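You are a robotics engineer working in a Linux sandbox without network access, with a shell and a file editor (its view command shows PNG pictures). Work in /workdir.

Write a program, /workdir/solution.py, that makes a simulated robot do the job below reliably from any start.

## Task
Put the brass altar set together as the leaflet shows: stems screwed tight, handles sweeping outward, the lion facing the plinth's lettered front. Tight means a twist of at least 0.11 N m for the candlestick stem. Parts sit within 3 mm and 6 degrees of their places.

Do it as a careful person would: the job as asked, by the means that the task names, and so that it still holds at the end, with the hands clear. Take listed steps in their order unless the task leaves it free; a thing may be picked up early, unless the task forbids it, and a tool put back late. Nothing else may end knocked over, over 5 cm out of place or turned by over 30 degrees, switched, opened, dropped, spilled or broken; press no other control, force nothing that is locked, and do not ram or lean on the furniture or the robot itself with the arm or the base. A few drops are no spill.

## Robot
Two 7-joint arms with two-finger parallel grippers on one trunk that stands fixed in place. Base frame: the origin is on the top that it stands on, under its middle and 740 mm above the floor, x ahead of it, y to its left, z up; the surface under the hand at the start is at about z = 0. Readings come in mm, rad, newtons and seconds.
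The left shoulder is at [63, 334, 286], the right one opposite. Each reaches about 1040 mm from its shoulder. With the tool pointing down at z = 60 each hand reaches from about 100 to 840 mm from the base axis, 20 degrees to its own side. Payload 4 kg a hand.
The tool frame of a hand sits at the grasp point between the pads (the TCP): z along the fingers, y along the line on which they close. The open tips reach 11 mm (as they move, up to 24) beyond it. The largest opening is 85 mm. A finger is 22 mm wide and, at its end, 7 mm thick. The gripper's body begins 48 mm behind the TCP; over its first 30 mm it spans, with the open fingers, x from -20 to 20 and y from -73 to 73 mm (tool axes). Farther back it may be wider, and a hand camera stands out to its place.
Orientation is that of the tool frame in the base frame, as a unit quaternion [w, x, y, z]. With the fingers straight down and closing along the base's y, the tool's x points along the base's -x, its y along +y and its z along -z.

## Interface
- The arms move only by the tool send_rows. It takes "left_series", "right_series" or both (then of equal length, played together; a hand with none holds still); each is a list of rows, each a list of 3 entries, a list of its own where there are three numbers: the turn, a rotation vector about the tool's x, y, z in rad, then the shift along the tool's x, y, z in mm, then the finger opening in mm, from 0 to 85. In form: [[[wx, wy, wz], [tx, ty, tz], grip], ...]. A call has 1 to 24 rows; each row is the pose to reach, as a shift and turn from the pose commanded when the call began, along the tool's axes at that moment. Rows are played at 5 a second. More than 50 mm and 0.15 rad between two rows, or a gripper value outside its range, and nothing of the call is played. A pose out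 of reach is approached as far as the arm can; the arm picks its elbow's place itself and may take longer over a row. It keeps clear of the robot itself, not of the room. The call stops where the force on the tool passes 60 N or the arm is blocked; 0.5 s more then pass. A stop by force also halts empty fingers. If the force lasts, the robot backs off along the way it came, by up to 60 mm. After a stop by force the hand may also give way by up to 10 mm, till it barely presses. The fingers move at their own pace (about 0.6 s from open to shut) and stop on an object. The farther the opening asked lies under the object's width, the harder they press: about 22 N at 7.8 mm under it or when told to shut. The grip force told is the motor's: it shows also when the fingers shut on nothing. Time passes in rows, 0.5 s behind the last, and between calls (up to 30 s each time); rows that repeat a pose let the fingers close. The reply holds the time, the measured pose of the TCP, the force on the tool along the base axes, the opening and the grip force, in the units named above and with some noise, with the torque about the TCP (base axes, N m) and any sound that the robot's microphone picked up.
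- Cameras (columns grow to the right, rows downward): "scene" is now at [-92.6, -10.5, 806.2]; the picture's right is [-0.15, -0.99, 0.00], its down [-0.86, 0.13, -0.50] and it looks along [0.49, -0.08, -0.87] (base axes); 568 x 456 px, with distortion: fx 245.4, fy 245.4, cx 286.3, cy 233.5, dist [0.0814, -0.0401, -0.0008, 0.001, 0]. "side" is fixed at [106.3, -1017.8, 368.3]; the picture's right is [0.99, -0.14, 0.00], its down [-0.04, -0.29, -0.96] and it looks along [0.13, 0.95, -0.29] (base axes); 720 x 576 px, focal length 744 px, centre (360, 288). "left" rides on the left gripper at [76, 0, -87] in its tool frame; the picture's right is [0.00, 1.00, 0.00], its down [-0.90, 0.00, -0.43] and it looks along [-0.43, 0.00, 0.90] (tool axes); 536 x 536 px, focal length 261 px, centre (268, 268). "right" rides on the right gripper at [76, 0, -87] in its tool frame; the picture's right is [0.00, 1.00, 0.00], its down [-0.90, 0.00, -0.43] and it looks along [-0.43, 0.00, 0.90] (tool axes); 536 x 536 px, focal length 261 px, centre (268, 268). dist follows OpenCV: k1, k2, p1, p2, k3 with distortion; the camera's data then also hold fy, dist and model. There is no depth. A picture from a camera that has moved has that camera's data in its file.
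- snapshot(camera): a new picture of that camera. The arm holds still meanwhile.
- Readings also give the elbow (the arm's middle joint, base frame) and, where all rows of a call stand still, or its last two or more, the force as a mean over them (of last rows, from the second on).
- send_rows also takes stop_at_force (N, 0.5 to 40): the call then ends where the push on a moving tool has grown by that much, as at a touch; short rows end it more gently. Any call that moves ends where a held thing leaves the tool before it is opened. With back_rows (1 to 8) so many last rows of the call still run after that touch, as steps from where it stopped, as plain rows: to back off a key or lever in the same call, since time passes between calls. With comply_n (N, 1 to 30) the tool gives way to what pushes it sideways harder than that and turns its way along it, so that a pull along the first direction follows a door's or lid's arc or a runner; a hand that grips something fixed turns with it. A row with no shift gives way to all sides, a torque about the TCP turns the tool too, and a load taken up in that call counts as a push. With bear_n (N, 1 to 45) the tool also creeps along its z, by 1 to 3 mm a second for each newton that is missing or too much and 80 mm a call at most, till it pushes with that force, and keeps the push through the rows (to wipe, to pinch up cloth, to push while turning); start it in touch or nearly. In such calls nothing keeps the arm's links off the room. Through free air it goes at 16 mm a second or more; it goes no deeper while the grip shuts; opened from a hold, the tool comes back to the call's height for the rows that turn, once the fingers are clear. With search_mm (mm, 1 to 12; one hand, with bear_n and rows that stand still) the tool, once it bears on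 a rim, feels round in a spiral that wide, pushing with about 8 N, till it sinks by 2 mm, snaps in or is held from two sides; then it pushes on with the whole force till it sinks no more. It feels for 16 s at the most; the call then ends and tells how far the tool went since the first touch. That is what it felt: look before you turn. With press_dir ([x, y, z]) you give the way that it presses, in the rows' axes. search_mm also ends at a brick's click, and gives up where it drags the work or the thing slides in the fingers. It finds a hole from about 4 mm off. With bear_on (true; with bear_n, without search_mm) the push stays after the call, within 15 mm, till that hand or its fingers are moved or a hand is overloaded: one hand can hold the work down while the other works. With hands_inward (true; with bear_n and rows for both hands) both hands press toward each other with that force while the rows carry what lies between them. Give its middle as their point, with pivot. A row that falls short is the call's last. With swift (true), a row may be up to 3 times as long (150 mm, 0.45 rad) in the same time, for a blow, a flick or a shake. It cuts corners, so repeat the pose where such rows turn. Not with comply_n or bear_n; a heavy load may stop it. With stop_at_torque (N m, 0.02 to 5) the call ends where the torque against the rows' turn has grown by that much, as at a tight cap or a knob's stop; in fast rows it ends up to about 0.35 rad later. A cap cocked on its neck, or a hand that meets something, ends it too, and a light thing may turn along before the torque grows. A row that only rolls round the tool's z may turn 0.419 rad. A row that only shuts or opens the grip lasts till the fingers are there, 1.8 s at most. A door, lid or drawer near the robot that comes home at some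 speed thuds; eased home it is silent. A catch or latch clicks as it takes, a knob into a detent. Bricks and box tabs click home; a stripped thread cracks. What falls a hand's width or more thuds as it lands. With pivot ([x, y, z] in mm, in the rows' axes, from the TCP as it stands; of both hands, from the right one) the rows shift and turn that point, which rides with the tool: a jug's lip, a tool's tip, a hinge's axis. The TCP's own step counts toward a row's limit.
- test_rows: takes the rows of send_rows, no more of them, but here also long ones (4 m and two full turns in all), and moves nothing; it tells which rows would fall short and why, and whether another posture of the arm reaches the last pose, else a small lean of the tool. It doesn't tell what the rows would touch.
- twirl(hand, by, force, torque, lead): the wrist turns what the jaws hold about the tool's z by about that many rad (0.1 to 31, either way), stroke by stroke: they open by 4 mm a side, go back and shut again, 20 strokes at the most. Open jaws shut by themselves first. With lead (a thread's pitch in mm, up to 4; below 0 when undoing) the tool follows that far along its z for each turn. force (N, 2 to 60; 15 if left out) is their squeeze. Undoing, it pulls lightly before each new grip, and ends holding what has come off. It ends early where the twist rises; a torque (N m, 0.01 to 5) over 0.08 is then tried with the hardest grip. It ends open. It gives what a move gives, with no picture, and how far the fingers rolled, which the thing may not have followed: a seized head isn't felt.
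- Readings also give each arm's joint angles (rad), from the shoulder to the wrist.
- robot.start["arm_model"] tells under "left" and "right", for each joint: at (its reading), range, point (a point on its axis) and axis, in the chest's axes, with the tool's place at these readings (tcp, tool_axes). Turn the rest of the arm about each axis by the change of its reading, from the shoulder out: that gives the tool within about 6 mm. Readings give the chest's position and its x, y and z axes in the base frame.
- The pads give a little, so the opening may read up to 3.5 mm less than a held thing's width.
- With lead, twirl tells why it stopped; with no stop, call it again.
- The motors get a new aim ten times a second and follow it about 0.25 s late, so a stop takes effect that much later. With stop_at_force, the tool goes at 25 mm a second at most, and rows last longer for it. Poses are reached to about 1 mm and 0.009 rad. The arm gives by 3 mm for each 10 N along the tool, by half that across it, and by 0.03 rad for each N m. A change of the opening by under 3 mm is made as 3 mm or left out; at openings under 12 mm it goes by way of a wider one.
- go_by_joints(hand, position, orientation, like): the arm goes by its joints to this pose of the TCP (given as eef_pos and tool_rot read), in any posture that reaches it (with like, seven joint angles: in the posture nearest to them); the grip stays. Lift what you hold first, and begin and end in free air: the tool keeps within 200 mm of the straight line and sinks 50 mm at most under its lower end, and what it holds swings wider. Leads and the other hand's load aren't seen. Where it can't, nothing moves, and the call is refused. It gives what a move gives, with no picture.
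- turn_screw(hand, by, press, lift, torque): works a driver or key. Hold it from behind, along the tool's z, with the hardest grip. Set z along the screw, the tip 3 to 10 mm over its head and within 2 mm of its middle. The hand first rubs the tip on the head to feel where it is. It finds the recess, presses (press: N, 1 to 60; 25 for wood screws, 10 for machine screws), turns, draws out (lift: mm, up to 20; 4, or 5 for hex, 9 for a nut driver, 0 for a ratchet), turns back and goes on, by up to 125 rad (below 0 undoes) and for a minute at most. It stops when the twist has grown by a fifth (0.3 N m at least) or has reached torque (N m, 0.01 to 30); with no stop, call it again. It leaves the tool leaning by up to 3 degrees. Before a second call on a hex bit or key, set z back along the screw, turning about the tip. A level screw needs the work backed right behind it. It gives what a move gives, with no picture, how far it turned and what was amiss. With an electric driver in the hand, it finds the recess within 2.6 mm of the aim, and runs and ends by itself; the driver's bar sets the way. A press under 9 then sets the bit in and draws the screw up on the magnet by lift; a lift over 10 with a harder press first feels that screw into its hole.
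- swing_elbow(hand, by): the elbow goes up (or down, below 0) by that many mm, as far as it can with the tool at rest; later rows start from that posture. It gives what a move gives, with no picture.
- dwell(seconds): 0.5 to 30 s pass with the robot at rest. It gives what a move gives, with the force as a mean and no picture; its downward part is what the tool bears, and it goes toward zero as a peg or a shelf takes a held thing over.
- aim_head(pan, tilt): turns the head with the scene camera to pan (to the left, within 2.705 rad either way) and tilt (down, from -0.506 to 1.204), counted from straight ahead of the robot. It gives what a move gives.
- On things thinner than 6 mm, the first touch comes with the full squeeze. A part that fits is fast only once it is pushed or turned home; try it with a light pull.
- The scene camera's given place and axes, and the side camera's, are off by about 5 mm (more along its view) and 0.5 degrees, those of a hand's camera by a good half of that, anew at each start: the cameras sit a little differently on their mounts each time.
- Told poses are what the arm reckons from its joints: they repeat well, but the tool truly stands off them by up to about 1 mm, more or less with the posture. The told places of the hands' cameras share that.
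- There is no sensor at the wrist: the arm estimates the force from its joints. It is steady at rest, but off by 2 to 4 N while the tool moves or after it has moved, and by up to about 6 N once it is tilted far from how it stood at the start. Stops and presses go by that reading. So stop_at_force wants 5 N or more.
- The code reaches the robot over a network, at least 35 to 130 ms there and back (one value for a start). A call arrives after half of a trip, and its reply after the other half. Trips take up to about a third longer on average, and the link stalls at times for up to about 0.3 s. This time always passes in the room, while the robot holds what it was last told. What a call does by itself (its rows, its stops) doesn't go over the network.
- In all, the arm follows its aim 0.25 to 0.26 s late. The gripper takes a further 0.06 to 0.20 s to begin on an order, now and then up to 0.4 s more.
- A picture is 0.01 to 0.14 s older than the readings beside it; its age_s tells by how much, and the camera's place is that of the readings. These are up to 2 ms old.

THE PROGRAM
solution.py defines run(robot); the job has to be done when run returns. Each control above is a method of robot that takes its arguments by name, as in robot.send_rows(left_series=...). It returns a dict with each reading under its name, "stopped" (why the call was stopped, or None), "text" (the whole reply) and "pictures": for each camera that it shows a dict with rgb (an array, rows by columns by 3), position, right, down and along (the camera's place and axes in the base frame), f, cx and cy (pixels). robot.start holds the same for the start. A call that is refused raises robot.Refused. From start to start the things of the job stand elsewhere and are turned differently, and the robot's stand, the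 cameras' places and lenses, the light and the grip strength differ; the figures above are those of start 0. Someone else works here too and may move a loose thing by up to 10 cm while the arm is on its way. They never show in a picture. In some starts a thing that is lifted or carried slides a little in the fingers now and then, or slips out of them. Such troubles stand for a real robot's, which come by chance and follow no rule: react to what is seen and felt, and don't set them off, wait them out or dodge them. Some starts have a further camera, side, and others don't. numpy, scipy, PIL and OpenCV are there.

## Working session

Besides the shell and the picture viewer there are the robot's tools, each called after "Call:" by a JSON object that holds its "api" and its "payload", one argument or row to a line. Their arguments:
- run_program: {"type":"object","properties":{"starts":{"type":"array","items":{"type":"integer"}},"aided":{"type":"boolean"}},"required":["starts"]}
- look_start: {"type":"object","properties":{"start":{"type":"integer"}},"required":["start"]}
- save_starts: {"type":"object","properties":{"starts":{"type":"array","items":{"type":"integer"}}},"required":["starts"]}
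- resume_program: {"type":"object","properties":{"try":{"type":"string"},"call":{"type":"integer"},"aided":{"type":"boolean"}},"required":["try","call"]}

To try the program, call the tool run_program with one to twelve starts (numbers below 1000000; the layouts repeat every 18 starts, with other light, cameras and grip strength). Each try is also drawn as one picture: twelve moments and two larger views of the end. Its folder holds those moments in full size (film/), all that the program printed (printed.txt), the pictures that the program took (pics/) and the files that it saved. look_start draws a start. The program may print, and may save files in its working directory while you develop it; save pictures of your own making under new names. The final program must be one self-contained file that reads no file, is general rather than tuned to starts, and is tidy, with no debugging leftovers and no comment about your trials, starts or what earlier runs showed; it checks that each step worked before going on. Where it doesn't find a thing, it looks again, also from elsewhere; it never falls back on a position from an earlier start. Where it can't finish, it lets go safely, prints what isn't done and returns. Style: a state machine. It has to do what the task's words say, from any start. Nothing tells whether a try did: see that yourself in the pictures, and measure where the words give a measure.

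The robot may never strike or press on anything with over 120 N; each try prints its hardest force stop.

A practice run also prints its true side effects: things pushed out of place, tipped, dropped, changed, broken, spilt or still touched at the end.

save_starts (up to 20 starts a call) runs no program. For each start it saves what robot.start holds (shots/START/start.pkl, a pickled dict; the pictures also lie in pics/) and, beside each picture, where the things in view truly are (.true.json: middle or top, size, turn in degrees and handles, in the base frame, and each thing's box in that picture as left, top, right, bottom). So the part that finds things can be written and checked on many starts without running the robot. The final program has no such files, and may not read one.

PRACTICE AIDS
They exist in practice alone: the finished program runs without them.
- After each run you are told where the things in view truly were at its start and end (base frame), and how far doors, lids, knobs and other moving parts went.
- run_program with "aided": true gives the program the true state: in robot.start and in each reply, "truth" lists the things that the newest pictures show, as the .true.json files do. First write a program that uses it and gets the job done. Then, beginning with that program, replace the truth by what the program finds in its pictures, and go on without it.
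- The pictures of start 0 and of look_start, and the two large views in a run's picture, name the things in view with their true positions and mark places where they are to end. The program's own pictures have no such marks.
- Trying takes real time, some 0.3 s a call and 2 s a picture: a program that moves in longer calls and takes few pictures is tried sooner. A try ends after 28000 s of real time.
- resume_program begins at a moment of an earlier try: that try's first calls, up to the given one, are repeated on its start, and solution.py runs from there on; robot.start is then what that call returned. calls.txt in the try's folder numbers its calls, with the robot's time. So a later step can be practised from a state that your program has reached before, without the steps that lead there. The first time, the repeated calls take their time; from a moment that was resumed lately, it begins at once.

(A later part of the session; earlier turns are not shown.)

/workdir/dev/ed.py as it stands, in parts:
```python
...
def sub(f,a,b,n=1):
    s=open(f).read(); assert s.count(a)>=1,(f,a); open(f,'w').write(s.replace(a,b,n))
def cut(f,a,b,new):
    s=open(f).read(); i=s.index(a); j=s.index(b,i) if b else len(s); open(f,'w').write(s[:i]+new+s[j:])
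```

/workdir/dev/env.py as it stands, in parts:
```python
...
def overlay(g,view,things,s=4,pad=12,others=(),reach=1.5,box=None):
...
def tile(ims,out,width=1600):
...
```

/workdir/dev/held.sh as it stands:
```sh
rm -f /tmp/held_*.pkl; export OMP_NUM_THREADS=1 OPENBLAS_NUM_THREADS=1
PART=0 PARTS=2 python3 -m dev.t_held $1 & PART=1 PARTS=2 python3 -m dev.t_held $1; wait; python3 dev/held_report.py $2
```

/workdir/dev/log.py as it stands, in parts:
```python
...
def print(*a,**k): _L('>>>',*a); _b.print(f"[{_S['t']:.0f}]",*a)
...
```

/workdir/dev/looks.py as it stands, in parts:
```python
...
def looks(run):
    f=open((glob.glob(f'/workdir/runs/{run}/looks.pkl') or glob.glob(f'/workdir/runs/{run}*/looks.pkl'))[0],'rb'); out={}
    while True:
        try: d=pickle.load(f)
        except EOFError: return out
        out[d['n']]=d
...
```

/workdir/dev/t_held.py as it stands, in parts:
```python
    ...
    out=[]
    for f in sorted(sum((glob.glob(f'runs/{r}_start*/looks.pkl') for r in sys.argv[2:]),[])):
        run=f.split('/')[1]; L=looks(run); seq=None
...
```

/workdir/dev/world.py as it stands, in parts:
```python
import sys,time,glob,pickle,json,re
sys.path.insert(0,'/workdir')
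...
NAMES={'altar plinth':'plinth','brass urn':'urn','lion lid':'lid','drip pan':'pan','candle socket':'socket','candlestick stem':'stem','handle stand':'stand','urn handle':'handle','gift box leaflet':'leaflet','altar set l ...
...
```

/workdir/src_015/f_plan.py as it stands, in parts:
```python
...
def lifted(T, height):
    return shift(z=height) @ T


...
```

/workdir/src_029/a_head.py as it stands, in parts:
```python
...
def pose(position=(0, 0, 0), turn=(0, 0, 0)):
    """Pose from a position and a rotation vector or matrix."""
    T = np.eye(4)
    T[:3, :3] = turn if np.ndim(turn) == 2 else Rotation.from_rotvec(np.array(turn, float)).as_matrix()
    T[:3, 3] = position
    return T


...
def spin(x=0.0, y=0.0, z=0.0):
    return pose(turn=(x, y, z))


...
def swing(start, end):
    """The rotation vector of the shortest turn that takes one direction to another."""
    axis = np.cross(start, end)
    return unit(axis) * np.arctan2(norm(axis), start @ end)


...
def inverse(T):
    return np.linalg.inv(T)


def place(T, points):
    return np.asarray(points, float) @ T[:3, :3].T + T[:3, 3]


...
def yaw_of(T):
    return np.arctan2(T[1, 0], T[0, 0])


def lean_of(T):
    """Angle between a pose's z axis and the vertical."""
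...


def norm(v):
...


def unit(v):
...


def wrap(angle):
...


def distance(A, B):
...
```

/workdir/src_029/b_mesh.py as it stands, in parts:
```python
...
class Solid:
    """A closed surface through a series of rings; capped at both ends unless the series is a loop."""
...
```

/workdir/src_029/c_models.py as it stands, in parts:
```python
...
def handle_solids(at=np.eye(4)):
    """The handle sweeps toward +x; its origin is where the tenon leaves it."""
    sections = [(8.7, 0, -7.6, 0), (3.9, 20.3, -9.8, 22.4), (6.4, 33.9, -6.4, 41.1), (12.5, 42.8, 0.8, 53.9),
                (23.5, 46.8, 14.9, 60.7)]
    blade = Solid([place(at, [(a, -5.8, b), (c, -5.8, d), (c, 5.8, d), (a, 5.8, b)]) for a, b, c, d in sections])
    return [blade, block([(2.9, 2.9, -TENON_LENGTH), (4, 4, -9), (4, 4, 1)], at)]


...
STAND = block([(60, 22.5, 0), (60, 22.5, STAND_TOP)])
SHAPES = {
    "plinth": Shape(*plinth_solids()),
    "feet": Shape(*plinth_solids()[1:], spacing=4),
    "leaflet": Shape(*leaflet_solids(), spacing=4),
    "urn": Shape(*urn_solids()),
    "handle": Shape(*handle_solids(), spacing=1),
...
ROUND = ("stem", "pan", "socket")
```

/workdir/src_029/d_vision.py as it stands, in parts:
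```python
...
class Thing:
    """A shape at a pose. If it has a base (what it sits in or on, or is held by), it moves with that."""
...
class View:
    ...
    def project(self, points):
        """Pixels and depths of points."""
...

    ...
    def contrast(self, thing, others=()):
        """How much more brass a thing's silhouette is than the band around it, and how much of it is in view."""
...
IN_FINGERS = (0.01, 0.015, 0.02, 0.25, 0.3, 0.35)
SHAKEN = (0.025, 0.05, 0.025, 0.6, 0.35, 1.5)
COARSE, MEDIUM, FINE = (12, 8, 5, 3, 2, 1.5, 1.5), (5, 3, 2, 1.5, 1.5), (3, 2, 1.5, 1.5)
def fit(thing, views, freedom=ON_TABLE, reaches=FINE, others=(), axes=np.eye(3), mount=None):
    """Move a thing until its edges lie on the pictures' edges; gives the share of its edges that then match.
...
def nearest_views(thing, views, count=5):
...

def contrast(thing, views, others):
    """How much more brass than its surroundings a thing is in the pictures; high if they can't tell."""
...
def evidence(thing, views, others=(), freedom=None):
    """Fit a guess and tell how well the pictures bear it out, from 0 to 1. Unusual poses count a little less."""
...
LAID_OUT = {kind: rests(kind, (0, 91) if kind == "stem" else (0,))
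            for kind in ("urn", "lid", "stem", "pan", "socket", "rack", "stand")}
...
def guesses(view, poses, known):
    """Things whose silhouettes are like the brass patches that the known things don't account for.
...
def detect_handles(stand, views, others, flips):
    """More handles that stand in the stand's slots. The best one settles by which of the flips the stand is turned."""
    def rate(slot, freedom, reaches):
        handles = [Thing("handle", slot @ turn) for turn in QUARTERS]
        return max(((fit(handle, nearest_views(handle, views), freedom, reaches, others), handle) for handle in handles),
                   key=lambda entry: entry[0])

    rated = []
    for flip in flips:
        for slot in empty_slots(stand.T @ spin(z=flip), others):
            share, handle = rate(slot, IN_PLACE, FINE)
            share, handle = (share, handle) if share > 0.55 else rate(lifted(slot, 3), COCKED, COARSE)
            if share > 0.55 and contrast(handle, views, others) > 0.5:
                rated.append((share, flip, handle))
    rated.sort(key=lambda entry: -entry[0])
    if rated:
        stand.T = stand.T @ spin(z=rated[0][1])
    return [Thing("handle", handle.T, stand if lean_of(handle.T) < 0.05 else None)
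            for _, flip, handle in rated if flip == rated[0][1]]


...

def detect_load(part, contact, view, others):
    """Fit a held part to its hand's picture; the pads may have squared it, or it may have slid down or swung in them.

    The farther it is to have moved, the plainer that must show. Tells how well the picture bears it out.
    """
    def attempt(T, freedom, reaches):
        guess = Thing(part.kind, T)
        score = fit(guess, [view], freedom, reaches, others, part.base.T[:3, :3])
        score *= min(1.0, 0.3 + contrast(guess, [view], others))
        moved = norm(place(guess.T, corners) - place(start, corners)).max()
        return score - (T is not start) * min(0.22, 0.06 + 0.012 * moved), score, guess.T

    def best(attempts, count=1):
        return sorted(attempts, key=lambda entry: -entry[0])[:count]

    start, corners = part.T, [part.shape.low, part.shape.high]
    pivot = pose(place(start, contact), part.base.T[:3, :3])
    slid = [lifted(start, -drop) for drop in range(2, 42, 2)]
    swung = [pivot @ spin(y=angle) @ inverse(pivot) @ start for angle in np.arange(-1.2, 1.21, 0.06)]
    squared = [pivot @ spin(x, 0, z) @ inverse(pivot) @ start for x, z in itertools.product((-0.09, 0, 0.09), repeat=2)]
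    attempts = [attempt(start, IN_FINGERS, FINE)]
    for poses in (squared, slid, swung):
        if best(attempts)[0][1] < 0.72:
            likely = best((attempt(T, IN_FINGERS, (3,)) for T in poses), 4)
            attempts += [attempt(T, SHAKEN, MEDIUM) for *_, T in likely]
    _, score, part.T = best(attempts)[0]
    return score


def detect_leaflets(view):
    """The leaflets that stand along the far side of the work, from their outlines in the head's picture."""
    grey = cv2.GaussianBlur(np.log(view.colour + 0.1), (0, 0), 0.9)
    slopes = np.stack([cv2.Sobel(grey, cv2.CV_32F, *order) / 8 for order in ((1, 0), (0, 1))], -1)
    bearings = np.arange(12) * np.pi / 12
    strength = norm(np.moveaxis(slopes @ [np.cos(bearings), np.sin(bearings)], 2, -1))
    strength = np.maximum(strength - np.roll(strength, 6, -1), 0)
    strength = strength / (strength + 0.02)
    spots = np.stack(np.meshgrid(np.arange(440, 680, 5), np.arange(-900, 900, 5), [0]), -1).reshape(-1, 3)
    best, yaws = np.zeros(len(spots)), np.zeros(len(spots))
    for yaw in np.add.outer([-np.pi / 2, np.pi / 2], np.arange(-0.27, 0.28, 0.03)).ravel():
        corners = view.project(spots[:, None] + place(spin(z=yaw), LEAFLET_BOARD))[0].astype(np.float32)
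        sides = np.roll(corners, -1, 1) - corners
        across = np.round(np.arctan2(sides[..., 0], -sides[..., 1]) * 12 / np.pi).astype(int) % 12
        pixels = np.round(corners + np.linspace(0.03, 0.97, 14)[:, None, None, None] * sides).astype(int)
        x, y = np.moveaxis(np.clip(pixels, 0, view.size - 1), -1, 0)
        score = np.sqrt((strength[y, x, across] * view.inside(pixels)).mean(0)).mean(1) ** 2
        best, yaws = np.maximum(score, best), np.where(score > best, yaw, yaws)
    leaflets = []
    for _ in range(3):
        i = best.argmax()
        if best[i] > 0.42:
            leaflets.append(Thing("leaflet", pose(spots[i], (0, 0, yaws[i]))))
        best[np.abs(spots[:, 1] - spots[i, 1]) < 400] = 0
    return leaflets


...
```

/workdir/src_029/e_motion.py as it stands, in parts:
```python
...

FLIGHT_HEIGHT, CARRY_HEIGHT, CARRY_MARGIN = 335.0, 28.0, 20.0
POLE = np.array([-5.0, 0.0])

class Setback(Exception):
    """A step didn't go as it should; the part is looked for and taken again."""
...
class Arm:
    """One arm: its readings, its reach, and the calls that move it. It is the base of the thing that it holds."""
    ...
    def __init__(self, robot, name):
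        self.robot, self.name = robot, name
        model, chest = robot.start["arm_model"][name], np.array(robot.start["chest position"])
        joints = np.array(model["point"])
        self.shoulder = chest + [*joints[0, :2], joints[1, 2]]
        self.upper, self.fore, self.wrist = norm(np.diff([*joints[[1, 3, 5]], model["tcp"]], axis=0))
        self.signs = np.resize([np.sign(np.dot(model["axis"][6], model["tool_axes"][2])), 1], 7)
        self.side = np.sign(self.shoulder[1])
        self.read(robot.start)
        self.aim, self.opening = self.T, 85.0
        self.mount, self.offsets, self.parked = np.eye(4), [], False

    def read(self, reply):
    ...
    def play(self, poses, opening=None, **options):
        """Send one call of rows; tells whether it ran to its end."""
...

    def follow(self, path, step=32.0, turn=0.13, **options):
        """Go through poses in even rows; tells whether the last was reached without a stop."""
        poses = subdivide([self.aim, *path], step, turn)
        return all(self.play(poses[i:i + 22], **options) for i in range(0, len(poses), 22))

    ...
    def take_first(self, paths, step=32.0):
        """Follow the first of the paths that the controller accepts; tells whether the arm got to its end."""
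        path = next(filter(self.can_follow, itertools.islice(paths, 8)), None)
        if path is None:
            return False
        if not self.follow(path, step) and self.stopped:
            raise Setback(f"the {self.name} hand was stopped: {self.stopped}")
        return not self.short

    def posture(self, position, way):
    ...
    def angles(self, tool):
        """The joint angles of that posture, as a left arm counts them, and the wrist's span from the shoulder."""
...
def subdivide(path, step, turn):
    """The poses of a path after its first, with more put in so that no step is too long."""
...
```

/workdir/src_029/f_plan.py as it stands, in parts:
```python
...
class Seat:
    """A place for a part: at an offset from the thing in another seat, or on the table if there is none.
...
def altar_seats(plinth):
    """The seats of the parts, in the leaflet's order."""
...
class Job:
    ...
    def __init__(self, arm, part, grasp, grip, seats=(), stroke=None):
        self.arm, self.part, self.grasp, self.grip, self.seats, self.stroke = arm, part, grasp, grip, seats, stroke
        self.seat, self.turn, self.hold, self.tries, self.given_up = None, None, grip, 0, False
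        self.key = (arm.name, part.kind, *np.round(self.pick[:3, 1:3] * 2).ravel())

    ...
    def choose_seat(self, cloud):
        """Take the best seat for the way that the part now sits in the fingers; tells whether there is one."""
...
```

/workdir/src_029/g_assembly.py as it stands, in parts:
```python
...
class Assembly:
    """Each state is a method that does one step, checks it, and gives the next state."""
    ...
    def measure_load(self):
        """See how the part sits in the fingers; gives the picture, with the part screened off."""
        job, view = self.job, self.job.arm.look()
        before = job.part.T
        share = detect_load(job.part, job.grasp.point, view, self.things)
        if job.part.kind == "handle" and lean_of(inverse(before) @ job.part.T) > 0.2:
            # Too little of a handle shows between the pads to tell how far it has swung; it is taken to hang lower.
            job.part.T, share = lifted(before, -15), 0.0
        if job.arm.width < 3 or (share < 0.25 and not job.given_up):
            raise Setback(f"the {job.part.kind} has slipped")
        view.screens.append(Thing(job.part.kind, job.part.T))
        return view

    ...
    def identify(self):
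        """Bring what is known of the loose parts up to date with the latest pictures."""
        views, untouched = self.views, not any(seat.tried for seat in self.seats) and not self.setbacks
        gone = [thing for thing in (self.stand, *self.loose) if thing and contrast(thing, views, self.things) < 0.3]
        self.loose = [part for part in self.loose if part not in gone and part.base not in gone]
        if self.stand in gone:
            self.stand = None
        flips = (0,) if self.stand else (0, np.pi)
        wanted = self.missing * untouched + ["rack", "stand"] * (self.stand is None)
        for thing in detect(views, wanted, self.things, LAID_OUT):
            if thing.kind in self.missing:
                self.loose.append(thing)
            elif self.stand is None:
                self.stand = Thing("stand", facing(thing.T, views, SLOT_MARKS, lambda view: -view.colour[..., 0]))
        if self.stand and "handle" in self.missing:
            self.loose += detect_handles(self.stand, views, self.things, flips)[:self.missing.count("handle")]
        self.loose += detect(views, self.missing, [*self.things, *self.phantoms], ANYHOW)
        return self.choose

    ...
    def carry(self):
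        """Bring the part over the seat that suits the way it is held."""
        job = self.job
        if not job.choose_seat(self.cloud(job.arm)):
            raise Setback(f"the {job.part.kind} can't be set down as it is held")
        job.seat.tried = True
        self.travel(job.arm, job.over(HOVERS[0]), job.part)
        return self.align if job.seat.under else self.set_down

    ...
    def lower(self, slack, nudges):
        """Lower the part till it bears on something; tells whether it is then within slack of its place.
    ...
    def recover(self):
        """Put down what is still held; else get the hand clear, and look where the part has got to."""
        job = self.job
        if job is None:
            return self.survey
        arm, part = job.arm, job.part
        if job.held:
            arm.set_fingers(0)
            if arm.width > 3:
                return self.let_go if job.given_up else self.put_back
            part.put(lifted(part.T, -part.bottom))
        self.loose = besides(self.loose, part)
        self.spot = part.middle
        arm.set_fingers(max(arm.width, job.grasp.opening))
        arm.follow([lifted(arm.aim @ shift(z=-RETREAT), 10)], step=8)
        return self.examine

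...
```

View /workdir/v/a.png

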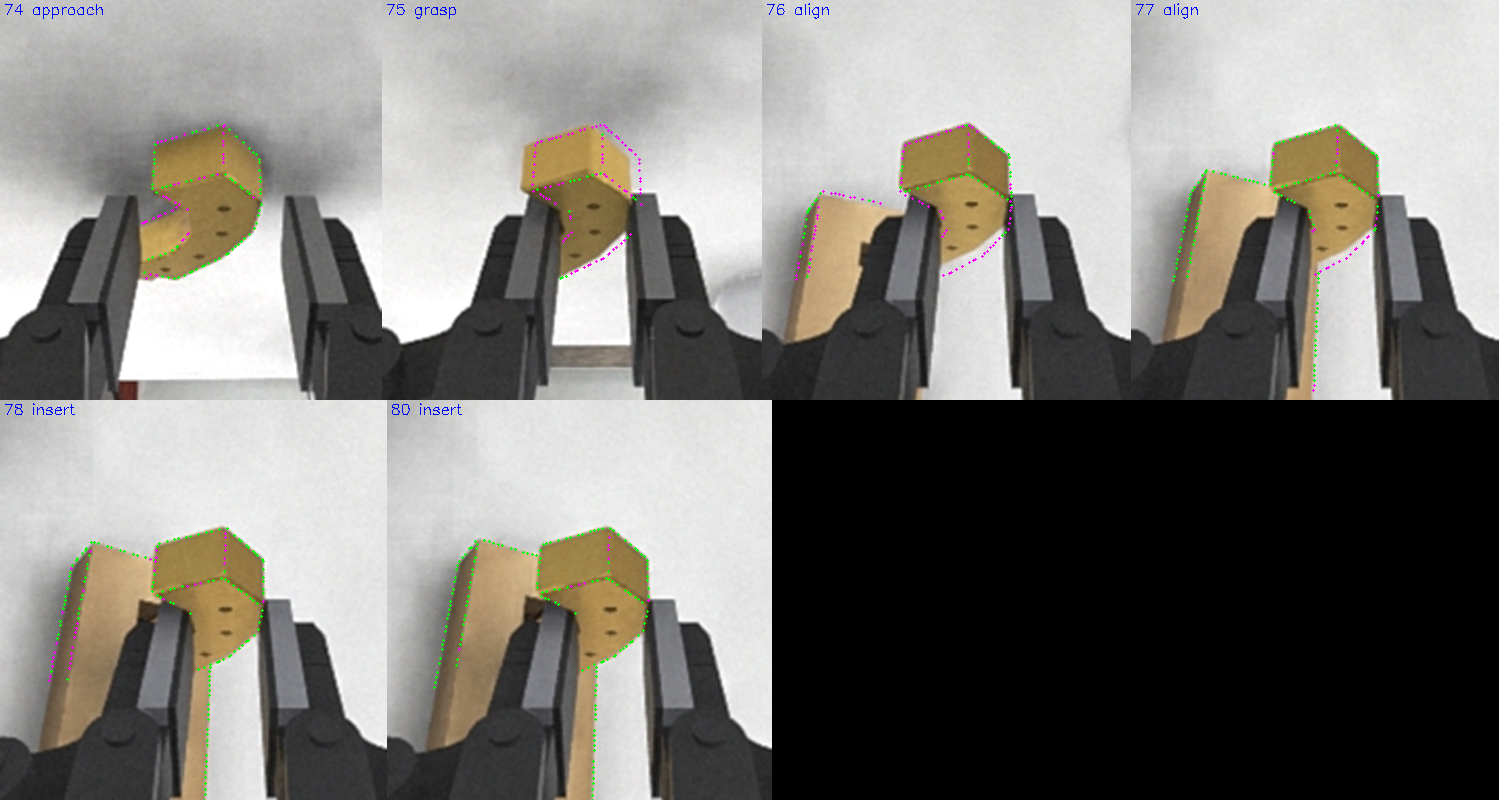

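```bash
cd /workdir; sed -n '3,6p;28,36p' runs/029_start63/log.txt | cut -c1-420; sed -n '/^def on_table/,/^def facing/p' src/d_vision.py; cat dev/t_ident.py
```

```text
   mounts [(array([ 0.7,  1. , -3.9]), array([ 0.11,  0.01, -0.12])), (array([ 1.1, -0.9,  2.3]), array([ 0.16, -0.03, -0.04]))] leaflets [array([590., 375.]), array([ 540., -370.]), array([ 565., -815.])]  | true[ 1.2 -0.   0.6] yaw -91.0 (-91) tilt 0 (0)
== identify t=106 call=47 cpu=5
   views [1, 2, 3, 4, 5, 6, 7, 8, 9, 10, 11, 12, 13, 14] found [('urn', [359.0, -262.0, 52.0], 0), ('pan', [483.0, 112.0, 7.0], 0), ('lid', [180.0, 11.0, 33.0], 0), ('pan', [204.0, 99.0, 7.0], 0), ('socket', [189.0, 274.0, 16.0], 0), ('stem', [319.0, 243.0, 13.0], 90), ('stem', [366.0, -405.0, 15.0], 91), ('socket', [209.0, 378.0, 16.0], 0), ('handle', [216.0, -396.0, 47.0], 1), ('handle', [186.0, -339.0, 47.0], 3)]
== choose t=106 call=47 cpu=23
== approach t=183 call=77 cpu=38 handle left lean 0.05 cost 0.3 pt 34 at [ 186. -339.   47.] tilt 3 -> urn
   #23 locate handle 0.63 moved [-0.03 -0.55 -0.87] [ 0.  -0.   0.1] | true[ 0.8  0.9 -1.3] yaw -63.0 (-63) tilt 0 (3)
   #24 locate handle 0.26 moved [ 0.05 -0.23 -0.06] [-0.   0.  -0.1] | true[ 0.7  1.1 -1.2] yaw -63.0 (-63) tilt 0 (3)
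>>> approach: the handle is not where it was
== recover t=210 call=87 cpu=38
== examine t=214 call=89 cpu=38
== identify t=241 call=102 cpu=39
   views [25, 26, 27] found [('pan', [483.0, 112.0, 7.0], 0), ('lid', [180.0, 11.0, 33.0], 0), ('pan', [204.0, 99.0, 7.0], 0), ('socket', [189.0, 274.0, 16.0], 0), ('stem', [319.0, 243.0, 13.0], 90), ('stem', [366.0, -405.0, 15.0], 91), ('socket', [209.0, 378.0, 16.0], 0), ('handle', [216.0, -397.0, 46.0], 1)]
== choose t=241 call=102 cpu=40
def on_table(point):
    return 0 < point[0] < 620 and abs(point[1]) < 800
from dev.looks import *
# replay the searches for lost parts: usage run-prefixes [-v]
def cases(prefix):
    for f in sorted(glob.glob(f'/workdir/runs/{prefix}*/log.txt')):
        run=f.split('/')[-2]; L=None
        for m in list(re.finditer(r'views (\[[\d, ]*\]) found',open(f).read()))[1:]:
            L=L or looks(run); ns=eval(m.group(1))
            if ns: yield run,ns,[L[n] for n in ns]
def err(th,t): return norm(th.middle-t['centre']+[0,0,1]),abs(np.degrees(lean_of(th.T))-t['tilt'])
if __name__=='__main__':
    stat=collections.Counter()
    for prefix in [a for a in sys.argv[1:] if a[0]!='-']:
        for run,ns,D in cases(prefix):
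            views=[mk(d)[0] for d in D]; _,th,_=mk(D[-1]); truth={}
            for d in D:
                for t in d['truth']:
                    if NAMES.get(t['name']) in HOLDS: truth[(t['name'],*np.round(np.array(t['centre'])/3))]=t
            th=[t for t in th if t.kind not in HOLDS or not any(NAMES[u['name']]==t.kind for u in truth.values()) or t.base or contrast(t,views,th)>=0.3]
            lost=[t for t in truth.values() if not any(o.kind==NAMES[t['name']] and norm(o.middle-t['centre'])<9 for o in th)]
            want=[k for k,c in dict(urn=1,handle=2,lid=1,stem=2,pan=2,socket=2).items() for _ in range(c-sum(t.kind==k for t in th))]
            if not want: continue
            t0=time.time(); found=detect(views,want,th,ANYHOW); dt=time.time()-t0; out=[]; bad=False
            for t in lost:
                c=[o for o in found if o.kind==NAMES[t['name']] and norm(o.middle-t['centre'])<25]
                near=min(norm(v.T[:3,3]-t['centre']) for v in views)
                if c: e=err(c[0],t); b=e[0]>3.5 or e[1]>7; out.append('%s %s tilt %d err %.1f %.0fdeg ev %.2f'%(c[0].kind,np.round(t['centre']),t['tilt'],*e,evidence(Thing(c[0].kind,c[0].T),views,th))); found.remove(c[0]); stat['poor' if b else 'good']+=1
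                elif NAMES[t['name']] in want: b=near<420; out.append('MISSED %s %s tilt %d near %d'%(NAMES[t['name']],np.round(t['centre']),t['tilt'],near)); stat['missed']+=b
                else: b=False
                bad|=b
            for o in found: out.append(f'PHANTOM {o.kind} {o.middle.round()}'); bad=True; stat['phantom']+=1
            if bad or '-v' in sys.argv: print(run[1:].replace('_start',':'),f'{ns[0]}-{ns[-1]}','%.0fs'%dt,'; '.join(out),flush=True)
    print(dict(stat))
```

```bash
cd /workdir; sed -n '/^ANYHOW/,/^def facing/p' src/d_vision.py; cat dev/t_survey.py
```

```text
ANYHOW = {kind: LAID_OUT.get(kind, [])[:1] + poses for kind, poses in FALLEN.items()}


def yaw_choices(kind, T, count):
    return [0.0] if kind in ROUND and abs(T[2, 2]) > 0.99 else np.arange(count) * 2 * np.pi / count


def floors(spot, known):
    """The heights that something near a spot may rest at."""
    return [0, *(FLOORS[thing.kind] for thing in known if thing.kind in FLOORS
                 and (np.abs(place(inverse(thing.T), spot)[:2]) < thing.shape.high[:2] + 20).all())]


def guesses(view, poses, known):
    """Things whose silhouettes are like the brass patches that the known things don't account for.

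    poses gives, for each kind that is sought, the ways in which it may rest.
    """
    explained = grown(view.silhouette(brass_parts(known)), 2)
    mask = cv2.morphologyEx(view.brass(known).astype(np.uint8), cv2.MORPH_CLOSE, np.ones((3, 3), np.uint8)) & ~explained
    _, labels, boxes, centres = cv2.connectedComponentsWithStats(mask.astype(np.uint8))
    blind = view.screened | explained
    found = []
    for label, (area, centre) in enumerate(zip(boxes[1:, 4], centres[1:]), 1):
        spot = view.ground(centre, 20)
        scale = view.f / max(view.project(spot)[1], 1)
        if not (150 < area / scale ** 2 < 16000 and area > 25 and on_table(spot) and norm(spot - view.T[:3, 3]) < 650):
            continue
        corner = np.maximum(centre - 110 * scale, 0).astype(int)
        end = np.minimum(centre + 110 * scale, view.size).astype(int)
        window = np.s_[corner[1]:end[1], corner[0]:end[0]]
        patch, seen = labels[window] == label, ~blind[window]

        def likeness(kind, T):
            height = place(T, SHAPES[kind].middle)[2]
            thing = Thing(kind, pose(view.ground(centre, height) * [1, 1, 0]) @ T)
            drawn = view.silhouette([thing], corner, end - corner)
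            moments = cv2.moments((drawn & seen).astype(np.uint8))
            if not moments["m00"]:
                return 0.0, thing
            middle = np.array([moments["m10"], moments["m01"]]) / moments["m00"] + corner
            thing.T = pose(view.ground(centre, height) - view.ground(middle, height)) @ thing.T
            drawn = np.roll(drawn, np.round(centre - middle).astype(int), (1, 0)) & seen
            return np.count_nonzero(drawn & patch) / np.count_nonzero(drawn | patch), thing

        ranked = []
        for kind, floor in itertools.product(poses, floors(spot, known)):
            for rest in poses[kind] if 0.25 < area / scale ** 2 / SHAPES[kind].radius ** 2 < 4.5 else ():
                tries = sorted(((*likeness(kind, pose((0, 0, floor), (0, 0, yaw)) @ rest), yaw)
                                for yaw in yaw_choices(kind, rest, 24)), key=lambda entry: -entry[0])
                ranked += tries[:1] + [entry for entry in tries if abs(wrap(entry[2] - tries[0][2])) > 1.5][:1]
        ranked.sort(key=lambda entry: -entry[0])
        found += [thing for value, thing, _ in ranked[:4] if value > max(0.5, ranked[0][0] - 0.15)]
    return found


def alike(a, b, reach):
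    """Whether two things are the same kind in nearly the same pose."""
    between = inverse(a.T) @ b.T
    angle = lean_of(between) if a.kind in ROUND else norm(turn_of(between))
    return a.kind == b.kind and norm(a.middle - b.middle) < reach and angle < 0.2


def overlap(a, b):
    """Whether either thing's middle lies within the other's box."""
    return any((np.abs(place(inverse(q.T), p.middle) - q.shape.middle) < (q.shape.high - q.shape.low) / 2 + 3).all()
               or norm((p.middle - q.middle)[:2]) < 15 for p, q in ((a, b), (b, a)))


def lookalikes(thing):
    """The poses of a thing that are easily taken for its own, beginning with that."""
    centre = pose(thing.middle)
    turns = [spin(z=yaw) for yaw in yaw_choices(thing.kind, thing.T, 8 if thing.kind == "lid" and thing.T[2, 2] > 0.9 else 2)]
    if thing.kind in ("pan", "socket") and len(turns) == 1:
        turns.append(spin(y=np.pi))
    return [centre @ turn @ inverse(centre) @ thing.T for turn in turns]


def settle(thing, views, others, lead=0.0):
    """Give a thing the lookalike pose that the pictures bear out best, if by a lead; it may also lie aslant."""
    tries = [Thing(thing.kind, T) for T in lookalikes(thing)]
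    scores = [evidence(guess, views, besides(others, thing)) for guess in tries]
    best = np.argmax(scores) if max(scores) > scores[0] + lead else 0
    thing.T = propped(scores[best], tries[best], views, besides(others, thing))[1].T


def detect(views, wanted, known, poses, least=0.4):
    """The wanted kinds of things (each as often as it is listed) that the pictures show besides the known ones."""
    tried, rated = [], []
    for view in views if wanted else ():
        for thing in guesses(view, {kind: poses[kind] for kind in poses if kind in wanted}, known):
            if not any(alike(thing, other, 5) for other in tried):
                tried += [Thing(thing.kind, thing.T), thing]
                score = evidence(thing, views, known)
                rated.append(propped(score, thing, views, known) if poses is ANYHOW and score < 0.7 else (score, thing))
    found, wanted = [], list(wanted)
    for score, thing in sorted(rated, key=lambda entry: -entry[0]):
        if score > least and thing.kind in wanted and not any(overlap(thing, other) for other in found):
            found.append(thing)
            wanted.remove(thing.kind)
    for thing in found:
        settle(thing, views, [*known, *found])
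    return found


def facing(T, views, marks, shade):
import sys,time,glob,pickle
from dev.env import *
g=load(); globals().update({k:v for k,v in g.items() if not k.startswith('__')})
NAMES={'altar plinth':'plinth','brass urn':'urn','lion lid':'lid','drip pan':'pan','candle socket':'socket','candlestick stem':'stem','handle stand':'rack','gift box leaflet':'leaflet','altar set leaflet':'leaflet','xylophone leaflet':'leaflet'}
def get(s):
    d=pickle.load(open(sorted(glob.glob(f'runs/0[01][09]_start{s}/survey.pkl'))[-1],'rb'))
    mounts={n:np.eye(4) for n in HANDS}
    views=[View(v['pic']) if v['name']=='scene' else View(v['pic'],mounts[v['name']],hand_screens(v['tool'],v['width'])) for v in d['views']]
    return views,[dict(t,kind=NAMES[t['name']]) for t in d['truth'] if t['name'] in NAMES]
def report(things,truth):
    out=[];left=list(truth)
    for t in things:
        c=min(truth,key=lambda u:norm(np.array(u['centre'][:2])-t.middle[:2]))
        e=norm(np.array(c['centre'][:2])-(t.T[:2,3] if t.kind=='leaflet' else t.middle[:2]))
        dy=np.degrees(wrap((yaw_of(t.T) if lean_of(t.T)<1 else np.arctan2(t.T[1,2],t.T[0,2]))-np.radians(c['yaw'])))
        if t.kind in ROUND and lean_of(t.T)<1: dy=0
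        ok=(c['kind']==t.kind) and e<(25 if t.kind=='leaflet' else 8) and abs(dy)<8 and abs(np.degrees(lean_of(t.T))-c['tilt'])<10
        if ok and c in left: left.remove(c)
        out.append(('' if ok else '!!BAD ')+f"{t.kind}{'' if ok else t.middle.round()} {e:.0f}/{dy:.0f} {getattr(t,'score',0):.2f}")
    print('  '+'; '.join(out)); 
    if left: print('  !!MISSED',[(u['kind'],u['centre']) for u in left])
WANT=('urn','rack','lid','stem','pan','socket','stem','pan','socket')
def calib(views,truth):
    c=[t for t in truth if t['kind']=='plinth'][0]
    p=Thing('plinth',pose([*c['centre'][:2],0],(0,0,np.radians(c['yaw']))))
    for vs in (views[1:4],views[4:]): fit(p,vs,(1e-4,1e-4,0.005,.3,.3,.1),COARSE,mount=vs[0].mount)
if __name__=='__main__':
  for s in map(int,sys.argv[1:]):
    views,truth=get(s); t0=time.time()
    calib(views,truth); T=detect_plinth(views[1:]); t1=time.time(); p=None if T is None else Thing('plinth',T)
    found=detect(views[1:],WANT,[p] if p else [],LAID_OUT)
    for t in found: t.score=evidence(Thing(t.kind,t.T),views[1:],[p]+besides(found,t))
    print(s,'t %.1f %.1f'%(t1-t0,time.time()-t1)); report(([p] if p else [])+found,[t for t in truth if t['kind']!='leaflet'])
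    for r in found:
        if r.kind=='rack':
            st=Thing('stand',r.T); print('   slots',[round(float(fit(h,nearest_views(h,views[1:]),IN_PLACE,FINE,[p,st]+besides(found,r))),2) for h in (Thing('handle',r.T@spin(z=f)@sl) for f in (0,np.pi) for sl in RACK_SLOTS)])
    fit(Thing('plinth',T),views[:1],FIXED,COARSE,mount=views[0].mount)
    if s<0: report(detect_leaflets(views[0]),[t for t in truth if t['kind']=='leaflet'])
```

```bash
cd /workdir; cat > dev/t_first.py <<'EOF'
from dev.looks import *
# replays the first identify of runs: usage run-prefixes ; reports the stand, handles and anything wrong
for prefix in [a for a in sys.argv[1:] if a[0]!='-']:
  for f in sorted(glob.glob(f'/workdir/runs/{prefix}*/looks.pkl'))[int(os.environ.get('PART',0))::int(os.environ.get('PARTS',1))]:
    run=f.split('/')[-2]; L=looks(run); ns=eval(re.search(r'views (\[[\d, ]*\]) found',open(f.replace('looks.pkl','log.txt')).read()).group(1))
    mounts={}
    for n in sorted(L):
        if n>ns[-1]: mounts.setdefault(L[n]['arm'],L[n]['mount'])
    a=Assembly.__new__(Assembly); a.plinth=Seat('plinth'); a.seats=altar_seats(a.plinth); a.loose=[]; a.phantoms=[]; a.stand=None; a.setbacks=collections.Counter()
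    _,th,_=mk(L[ns[-1]+1]); a.plinth.part=[Thing('plinth',t.T) for t in th if t.kind=='plinth'][0]; a.leaflets=[t for t in th if t.kind=='leaflet']
    a.views=[mk(L[n],mounts.get(L[n]['arm']))[0] for n in ns]
    truth={(t['name'],*np.round(np.array(t['centre'])/20)):t for n in ns for t in L[n]['truth'] if t['name'] in NAMES}.values()
    t0=time.time(); a.identify(); out=[]
    for o in [a.stand,*a.loose]:
        if o is None: out.append('NO STAND'); continue
        t=min((t for t in truth if NAMES[t['name']]==o.kind),key=lambda t:norm(o.middle-t['centre']))
        e=norm(o.middle-t['centre']); dy=0 if o.kind in ROUND else np.degrees(wrap(yaw_of(o.T)-np.radians(t['yaw']))); dt=np.degrees(lean_of(o.T))-t['tilt']
        if e>4 or abs(dy)>5 or abs(dt)>2.5 or (o.kind=='handle' and o.base is None): out.append('%s err %.1f yaw %.0f tilt %.0f%s'%(o.kind,e,dy,dt,' free' if o.kind=='handle' and o.base is None else ''))
    print(run,'%.0fs'%(time.time()-t0),a.missing or '',out or '',flush=True)
EOF
sed -i 's/^import sys,time,glob,pickle,json,re/import sys,time,glob,pickle,json,re,os/' dev/world.py
export OMP_NUM_THREADS=1 OPENBLAS_NUM_THREADS=1; (PART=0 PARTS=2 python3 -m dev.t_first 029 028 025 > /tmp/f0.txt & PART=1 PARTS=2 python3 -m dev.t_first 029 028 025 > /tmp/f1.txt; wait); cat /tmp/f0.txt /tmp/f1.txt | sort | awk 'NF>2'; cat /tmp/f?.txt | wc -l
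```

```text
025_start36 13s  ['lid err 0.7 yaw -11 tilt 0']
025_start42 20s  ['stand err 2.1 yaw 180 tilt 0', 'lid err 2.5 yaw -50 tilt 0', 'handle err 432.0 yaw -103 tilt 72 free']
029_start58 19s  ['lid err 1.7 yaw 45 tilt 0']
029_start60 19s  ['stem err 4.7 yaw 0 tilt -1', 'pan err 2.4 yaw 0 tilt 180']
029_start63 21s  ['stand err 1.5 yaw -180 tilt 0', 'handle err 2.2 yaw 0 tilt 3 free']
30
```

```bash
cd /workdir; cat > /tmp/t.py <<'EOF'
from dev.looks import *
ims=[]
for run in ('029_start63','025_start42'):
    L=looks(run); ns=eval(re.search(r'views (\[[\d, ]*\]) found',open(f'runs/{run}/log.txt').read()).group(1))
    mounts={}
    for n in sorted(L):
        if n>ns[-1]: mounts.setdefault(L[n]['arm'],L[n]['mount'])
    views=[mk(L[n],mounts.get(L[n]['arm']))[0] for n in ns]
    t=[t for n in ns for t in L[n]['truth'] if t['name']=='handle stand'][0]; print(run,t)
    T=pose([*t['centre'][:2],0],(0,0,np.radians(t['yaw'])))
    for k in ('rack','stand'):
        for f in (0,np.pi):
            th=Thing(k,T@spin(z=f)); print(k,f,'%.2f'%evidence(th,views,[]),'%.2f'%contrast(th,views,[]))
    for v in views:
        G=[x for x in guesses(v,{k:LAID_OUT[k] for k in ('rack','stand')},[]) if distance(x.T,T)<60]
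        print([(x.kind,round(distance(x.T,T)),round(np.degrees(wrap(yaw_of(x.T)-yaw_of(T))))) for x in G],end=' ')
    print()
    for v in nearest_views(Thing('rack',T),views,4):
        im=overlay(g,v,[Thing('rack',T)],box=200,pad=25); ims.append(im)
        pts=v.project(place(T,SHAPES['rack'].points))[0]; lo=np.clip(pts.min(0)-25,0,530).astype(int); hi=np.clip(pts.max(0)+25,0,536).astype(int)
        ims.append(cv2.resize((v.yellowish[lo[1]:hi[1],lo[0]:hi[0],None]*np.uint8([255,255,255])).astype('u1'),im.shape[1::-1]))
tile(ims,'v/a.png',1640)
EOF
python3 - <<EOF
exec(open('/tmp/t.py').read())
EOF
```

```text
029_start63 {'name': 'handle stand', 'centre': [202.0, -368.0, 10.0], 'size': [120.0, 45.0, 20.0], 'yaw': -63.0, 'tilt': 0, 'foot_top_z': [0.0, 20.0]}
rack 0 0.84 0.87
rack 3.141592653589793 0.65 0.83
stand 0 0.71 0.73
stand 3.141592653589793 0.71 0.73
[] [] [('stand', 14, 168), ('stand', 14, -12)] [('stand', 3, -177), ('stand', 3, 3), ('rack', 12, -177), ('rack', 12, 3)] [('rack', 2, 3), ('stand', 6, -177), ('stand', 6, 3), ('rack', 2, -177)] [('rack', 3, 3), ('rack', 3, -177), ('stand', 13, -177), ('stand', 13, 3)] [] [] [] [] [] [] [('stand', 34, -162), ('stand', 34, 18)] [] 
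025_start42 {'name': 'handle stand', 'centre': [167.0, -368.0, 10.0], 'size': [120.0, 45.0, 20.0], 'yaw': -85.0, 'tilt': 0, 'foot_top_z': [0.0, 20.0]}
rack 0 0.84 0.92
rack 3.141592653589793 0.65 0.86
stand 0 0.65 0.74
stand 3.141592653589793 0.65 0.74
[] [] [('stand', 12, 175), ('stand', 12, -5)] [('stand', 10, -170), ('stand', 10, 10), ('rack', 14, -170), ('rack', 14, 10)] [('rack', 3, -5), ('rack', 3, 175), ('stand', 9, 175), ('stand', 9, -5)] [('rack', 7, 175), ('rack', 6, -5), ('stand', 16, 175), ('stand', 16, -5)] [] [] [] [] [] [] [('stand', 24, -155), ('stand', 24, 25)] [] 
```

View /workdir/v/a.png

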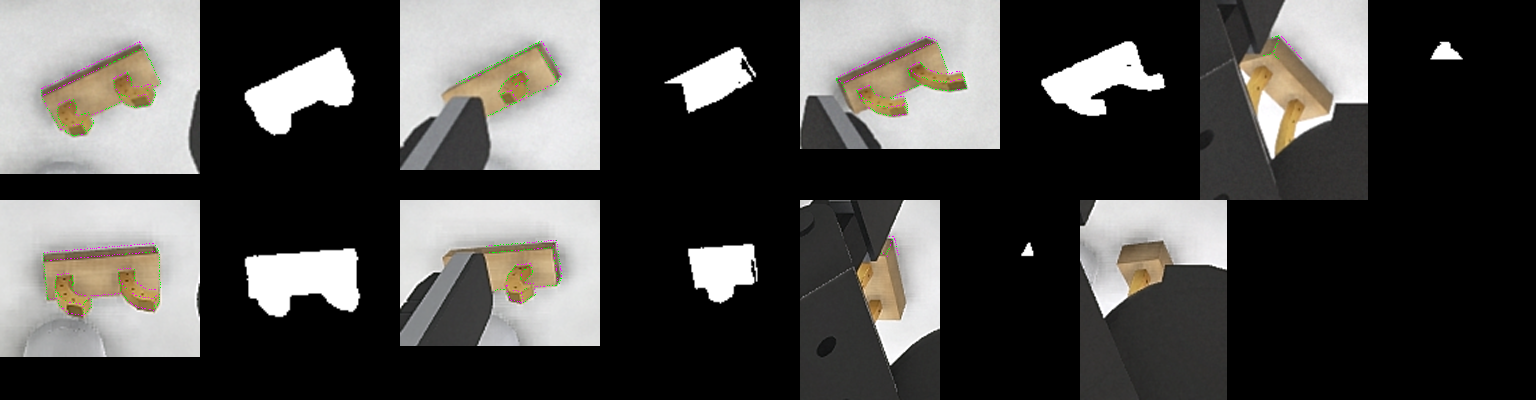

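```bash
cd /workdir; cat > /tmp/e.py <<'EOF'
exec(open('dev/ed.py').read())
C,D,E,F,G=('src/'+n for n in ('c_models.py','d_vision.py','e_motion.py','f_plan.py','g_assembly.py'))
sub(C,'''    sections = [(8.7, 0, -7.6, 0), (3.9, 20.3, -9.8, 22.4), (6.4, 33.9, -6.4, 41.1), (12.5, 42.8, 0.8, 53.9),
                (23.5, 46.8, 14.9, 60.7)]
    blade = Solid([place(at, [(a, -5.8, b), (c, -5.8, d), (c, 5.8, d), (a, 5.8, b)]) for a, b, c, d in sections])
''','''    def chamfered(a, b, c, d):
        inner, outer = np.array([a, 0, b]), np.array([c, 0, d])
        inward, face, edge = 0.9 * unit(outer - inner), np.array([0, 6, 0]), np.array([0, 5.3, 0])
        return place(at, [inner + inward - face, outer - inward - face, outer - edge, outer + edge,
                          outer - inward + face, inner + inward + face, inner + edge, inner - edge])

    sections = [(8.7, 0, -7.6, 0), (3.9, 20.3, -9.8, 22.4), (6.4, 33.9, -6.4, 41.1), (12.5, 42.8, 0.8, 53.9),
                (23.5, 46.8, 14.9, 60.7)]
    blade = Solid([chamfered(*section) for section in sections])
''')
sub(D,'''            if share > 0.55 and contrast(handle, views, others) > 0.5:
                rated''','''            if share > 0.55 and distance(handle.T, slot) < 7 and contrast(handle, views, others) > 0.5:
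                rated''')
cut(D,'def detect_load(','def detect_leaflets(','''def held_flat(part):
    """Whether the pads hold a handle by its faces. It is then square to them, but shows the camera only its edge."""
    return part.kind == "handle" and abs(part.local[1, 1]) > 0.9


def detect_load(part, contact, view, others):
    """Fit a held part to its hand's picture; the pads may have squared it, or it may have slid down or swung in them.

    The farther it is to have moved, the plainer that must show. Tells how well the picture bears it out.
    """
    def attempt(T, freedom, reaches):
        guess = Thing(part.kind, T)
        score = fit(guess, [view], np.multiply(freedom, (0.1, 1, 0.1, 1, 1, 1) if flat else 1), reaches, others, axes)
        score *= min(1.0, 0.3 + contrast(guess, [view], others))
        moved = norm(place(guess.T, corners) - place(start, corners)).max()
        return score - (T is not start) * min(0.22, 0.06 + 0.012 * moved), score, guess.T

    def best(attempts, count=1):
        return sorted(attempts, key=lambda entry: -entry[0])[:count]

    def turned(T, turn):
        return pivot @ pose(turn=turn) @ inverse(pivot) @ T

    flat, axes, corners = held_flat(part), part.base.T[:3, :3], [part.shape.low, part.shape.high]
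    pivot, face = pose(place(part.T, contact), axes), part.local[:3, 1]
    start = turned(part.T, flat * swing(face, np.round(face) * [0, 1, 0]))
    squared = [turned(start, (x, 0, z)) for x, z in itertools.product((-0.09, 0, 0.09), repeat=2) if not flat]
    slid = [lifted(start, -drop) for drop in range(2, 42, 2)]
    swung = [turned(start, (0, angle, 0)) for angle in np.arange(-1.2, 1.21, 0.06)]
    attempts = [attempt(start, IN_FINGERS, FINE)]
    for poses in (squared, slid, swung):
        if best(attempts)[0][1] < (0.62 if flat else 0.72):
            likely = best((attempt(T, IN_FINGERS, (3,)) for T in poses), 4)
            attempts += [attempt(T, SHAKEN, MEDIUM) for *_, T in likely]
    _, score, part.T = best(attempts)[0]
    return score


''')
sub(G,'lambda view: -view.colour[..., 0]','lambda view: 0.55 - view.colour[..., 0]')
sub(G,'''        if job.part.kind == "handle" and lean_of(inverse(before) @ job.part.T) > 0.2:
            # Too little of a handle shows between the pads to tell how far it has swung; it is taken to hang lower.
            job.part.T, share = lifted(before, -15), 0.0
''','''        if held_flat(job.part) and (lean_of(inverse(before) @ job.part.T) > 0.2 or distance(before, job.part.T) > 12):
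            # Too little shows of it to tell how far it has gone; it is taken to hang lower.
            job.part.T, share = lifted(before, -15), 0.0
''')
sub(G,'''return self.let_go if job.given_up else self.put_back''','''return self.put_back if job.under_way and not job.given_up else self.let_go''')
sub(G,'''        job = self.job
        if not job.choose_seat(''','''        job = self.job
        job.under_way = True
        if not job.choose_seat(''')
sub(F,'''        self.seat, self.turn, self.hold, self.tries, self.given_up = None, None, grip, 0, False
''','''        self.seat, self.turn, self.hold = None, None, grip
        self.tries, self.under_way, self.given_up = 0, False, False
''')
# elbow
sub(E,'''    def follow(self, path, step=32.0, turn=0.13, **options):
        """Go through poses in even rows; tells whether the last was reached without a stop."""
        poses = subdivide([self.aim, *path], step, turn)
''','''    def follow(self, path, step=32.0, **options):
        """Go through poses in even rows; tells whether the last was reached without a stop."""
        poses = subdivide([self.aim, *path], step, ROW_TURN)
''')
sub(E,'''        if not self.follow(path, step) and self.stopped:
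            raise Setback(f"the {self.name} hand was stopped: {self.stopped}")
        return not self.short
''','''        poses = subdivide([self.aim, *path], step, ROW_TURN)
        for i in range(0, len(poses), 9):
            if not self.play(poses[i:i + 9]):
                if self.stopped:
                    raise Setback(f"the {self.name} hand was stopped: {self.stopped}")
                return False
            self.lift_elbow()
        return True

    def lift_elbow(self):
        """As the tool turns, the controller lets the elbow sink toward the leaflets; bring it up again."""
        sag = self.shoulder[2] + self.upper * np.cos(self.angles(self.T)[0][1]) - self.elbow[2]
        if sag > 50:
            with contextlib.suppress(self.robot.Refused):
                self.read(self.robot.swing_elbow(hand=self.name, by=sag))
''')
sub(E,'FLIGHT_HEIGHT, CARRY_HEIGHT, CARRY_MARGIN = 335.0, 28.0, 20.0\n','FLIGHT_HEIGHT, CARRY_HEIGHT, CARRY_MARGIN, ROW_TURN = 335.0, 28.0, 20.0, 0.13\n')
EOF
python3 /tmp/e.py; grep -n "turn=0\.\|, turn=" src/g_assembly.py | head; bash dev/held.sh handle
cat > dev/probe9.py <<'EOF'
_CALLS,_SECS=60,600
def run(robot):
    np.set_printoptions(suppress=True,precision=2,linewidth=200)
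    arm=Arm(robot,'right') if 'arm_model' in robot.start else None
    print(arm.T[:3,3],arm.elbow,arm.angles(arm.T)[0],arm.joints*arm.signs)
    sag=arm.shoulder[2]+arm.upper*np.cos(arm.angles(arm.T)[0][1])-arm.elbow[2]
    r=robot.swing_elbow(hand='right',by=sag); T=arm.T; arm.read(r); print(sag,r['text'][:420].replace('\n','; '),r['text'][-300:],arm.elbow,arm.joints*arm.signs,(inverse(T)@arm.T)[:3,3])
EOF
bash dev/build.sh dev/probe9.py
```

```text
flat True truly still True 348 bad 7 in 5 rms tilt 0.72 score pct [0.61, 0.64, 0.71, 0.76]
flat True truly still False 42 bad 25 in 10 rms tilt 3.21 score pct [0.37, 0.42, 0.55, 0.63]
flat False truly still True 169 bad 37 in 24 rms tilt 1.47 score pct [0.6, 0.67, 0.73, 0.76]
flat False truly still False 20 bad 7 in 4 rms tilt 2.80 score pct [0.39, 0.48, 0.7, 0.75]
2085 solution.py
```

Call:
{"api": "resume_program", "payload": {
  "try": "029_start54",
  "call": 220
}}

```text
start 54: the program ran to its end; ended at 563 s after 1 calls; force stops 0; side effects: br stem0 is still touched; picture: runs/034_start54/film.png
truly, at the start (base frame, mm): altar plinth middle [359.0, -72.0, 31.0], turned -99.0 degrees; brass urn middle [384.0, -323.0, 51.0], turned 83.0 degrees; urn handle middle [201.0, -356.0, 45.0], turned -85.0 degrees; urn handle middle [207.0, -421.0, 45.0], turned -85.0 degrees; lion lid middle [251.0, -515.0, 32.0], turned -164.0 degrees; drip pan middle [114.0, 21.0, 7.0], turned -19.0 degrees; candle socket middle [213.0, 2.0, 16.0], turned -122.0 degrees; drip pan middle [281.0, 387.0, 7.0], turned -90.0 degrees; candle socket middle [218.0, 107.0, 16.0], turned -123.0 degrees; candlestick stem middle [333.0, 225.0, 14.0], turned -103.0 degrees; candlestick stem middle [275.0, -390.0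, 45.0], turned -127.0 degrees; gift box leaflet middle [551.0, -430.0, 133.0], turned 90.0 degrees; red gift box lid flap middle [530.0, -50.0, 2.0], turned to -0.0 degrees (shut 90.0, open 0.0); xylophone leaflet middle [559.0, -870.0, 133.0], turned -90.0 degrees; teal banded bamboo tube middle [335.0, -829.0, 9.0], turned -90.0 degrees; red gift box lid middle [597.0, -50.0, 2.0], turned to -0.0 degrees (shut 90.0, open 0.0)
truly, at the end (base frame, mm): altar plinth middle [359.0, -72.0, 31.0], turned -99.0 degrees; brass urn middle [360.0, -72.0, 65.0], turned -99.0 degrees; urn handle middle [216.0, 46.0, 6.0], turned -115.0 degrees; urn handle middle [351.0, -128.0, 117.0], turned -99.0 degrees; lion lid middle [360.0, -72.0, 140.0], turned -97.0 degrees; drip pan middle [114.0, 21.0, 7.0], turned -19.0 degrees; candle socket middle [213.0, 2.0, 16.0], turned -122.0 degrees; drip pan middle [281.0, 387.0, 7.0], turned -90.0 degrees; candle socket middle [218.0, 107.0, 16.0], turned -123.0 degrees; candlestick stem middle [366.0, 216.0, 86.0], turned -69.0 degrees; candlestick stem middle [342.0, -181.0, 97.0], turned -56.0 degrees; altar set leaflet middle [533.0, 333.0, 133.0], turned -88.0 degrees; red gift box right lid wing middle [595.0, 44.0, 2.0], turned to 0.0 degrees (shut 90.0, open 0.0); red gift box lid flap middle [530.0, -50.0, 2.0], turned to -0.0 degrees (shut 90.0, open 0.0); red gift box right back ear middle [670.0, 57.0, 2.0], turned to 0.0 degrees (shut 90.0, open 0.0); red gift box lid middle [597.0, -50.0, 2.0], turned to -0.0 degrees (shut 90.0, open 0.0)
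truly, parts that move: red gift box lid flap turns from 90 (shut) to 0 (open) degrees: -0 at the start, -0 to -0 on the way, -0 at the end; red gift box lid turns from 90 (shut) to 0 (open) degrees: -0 at the start, -0 to -0 on the way, -0 at the end; red gift box right lid wing turns from 90 (shut) to 0 (open) degrees: 0 at the start, 0 to 0 on the way, 0 at the end; red gift box right back ear turns from 90 (shut) to 0 (open) degrees: 0 at the start, 0 to 0 on the way, 0 at the end
[371.3 203.8  88.2] [ 478.  -328.9  333. ] [-0.67  0.89  0.    1.67  1.38  0.83 -2.42] [-0.03  1.48  1.41  1.65 -1.13  0.58 -0.52]
218.00681639567483 time: 563.1; left_eef_pos: [130.2, 700.1, 399.9]; left_tool_rot: [0.003, 0.826, 0.564, 0.0]; left_force: [0.8, -0.8, -0.6]; left_torque: [0.29, 0.08, -0.01]; left_gripper_width: 25.5; left_grip_force: 0.0; left_joint angles: [-1.353, 0.15, 0.044, 1.396, -0.01, 1.599, 0.201]; left_elbow: [68.1, 392.9, 701.9]; right_eef_pos: [371.1, 203.7, 88.2]; right_tool_rot: [-0.338, 0.502, 0.755, 0.254]; right_force: [-3.0, 4.0, -0.9]; right_  2.239]
right_elbow: [383.0, -210.1, 527.9]
right hand out of reach, approached as far as the arm can: row 1
chest position: [-0.2, -0.2, 286.0]
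chest axes: [[1.0, 0.0, 0.0], [0.0, 1.0, 0.0], [0.0, 0.0, 1.0]]
head pan, tilt: [0.0, 1.0]
hardest press of base, trunk or arm so far: 47 N
stops so far: 1 [ 383.  -210.1  527.9] [-0.37  0.96  0.49  1.67  1.01  0.52 -2.24] [-0.01 -0.22 -0.02]
real time 5 cpu 1 calls 1
```

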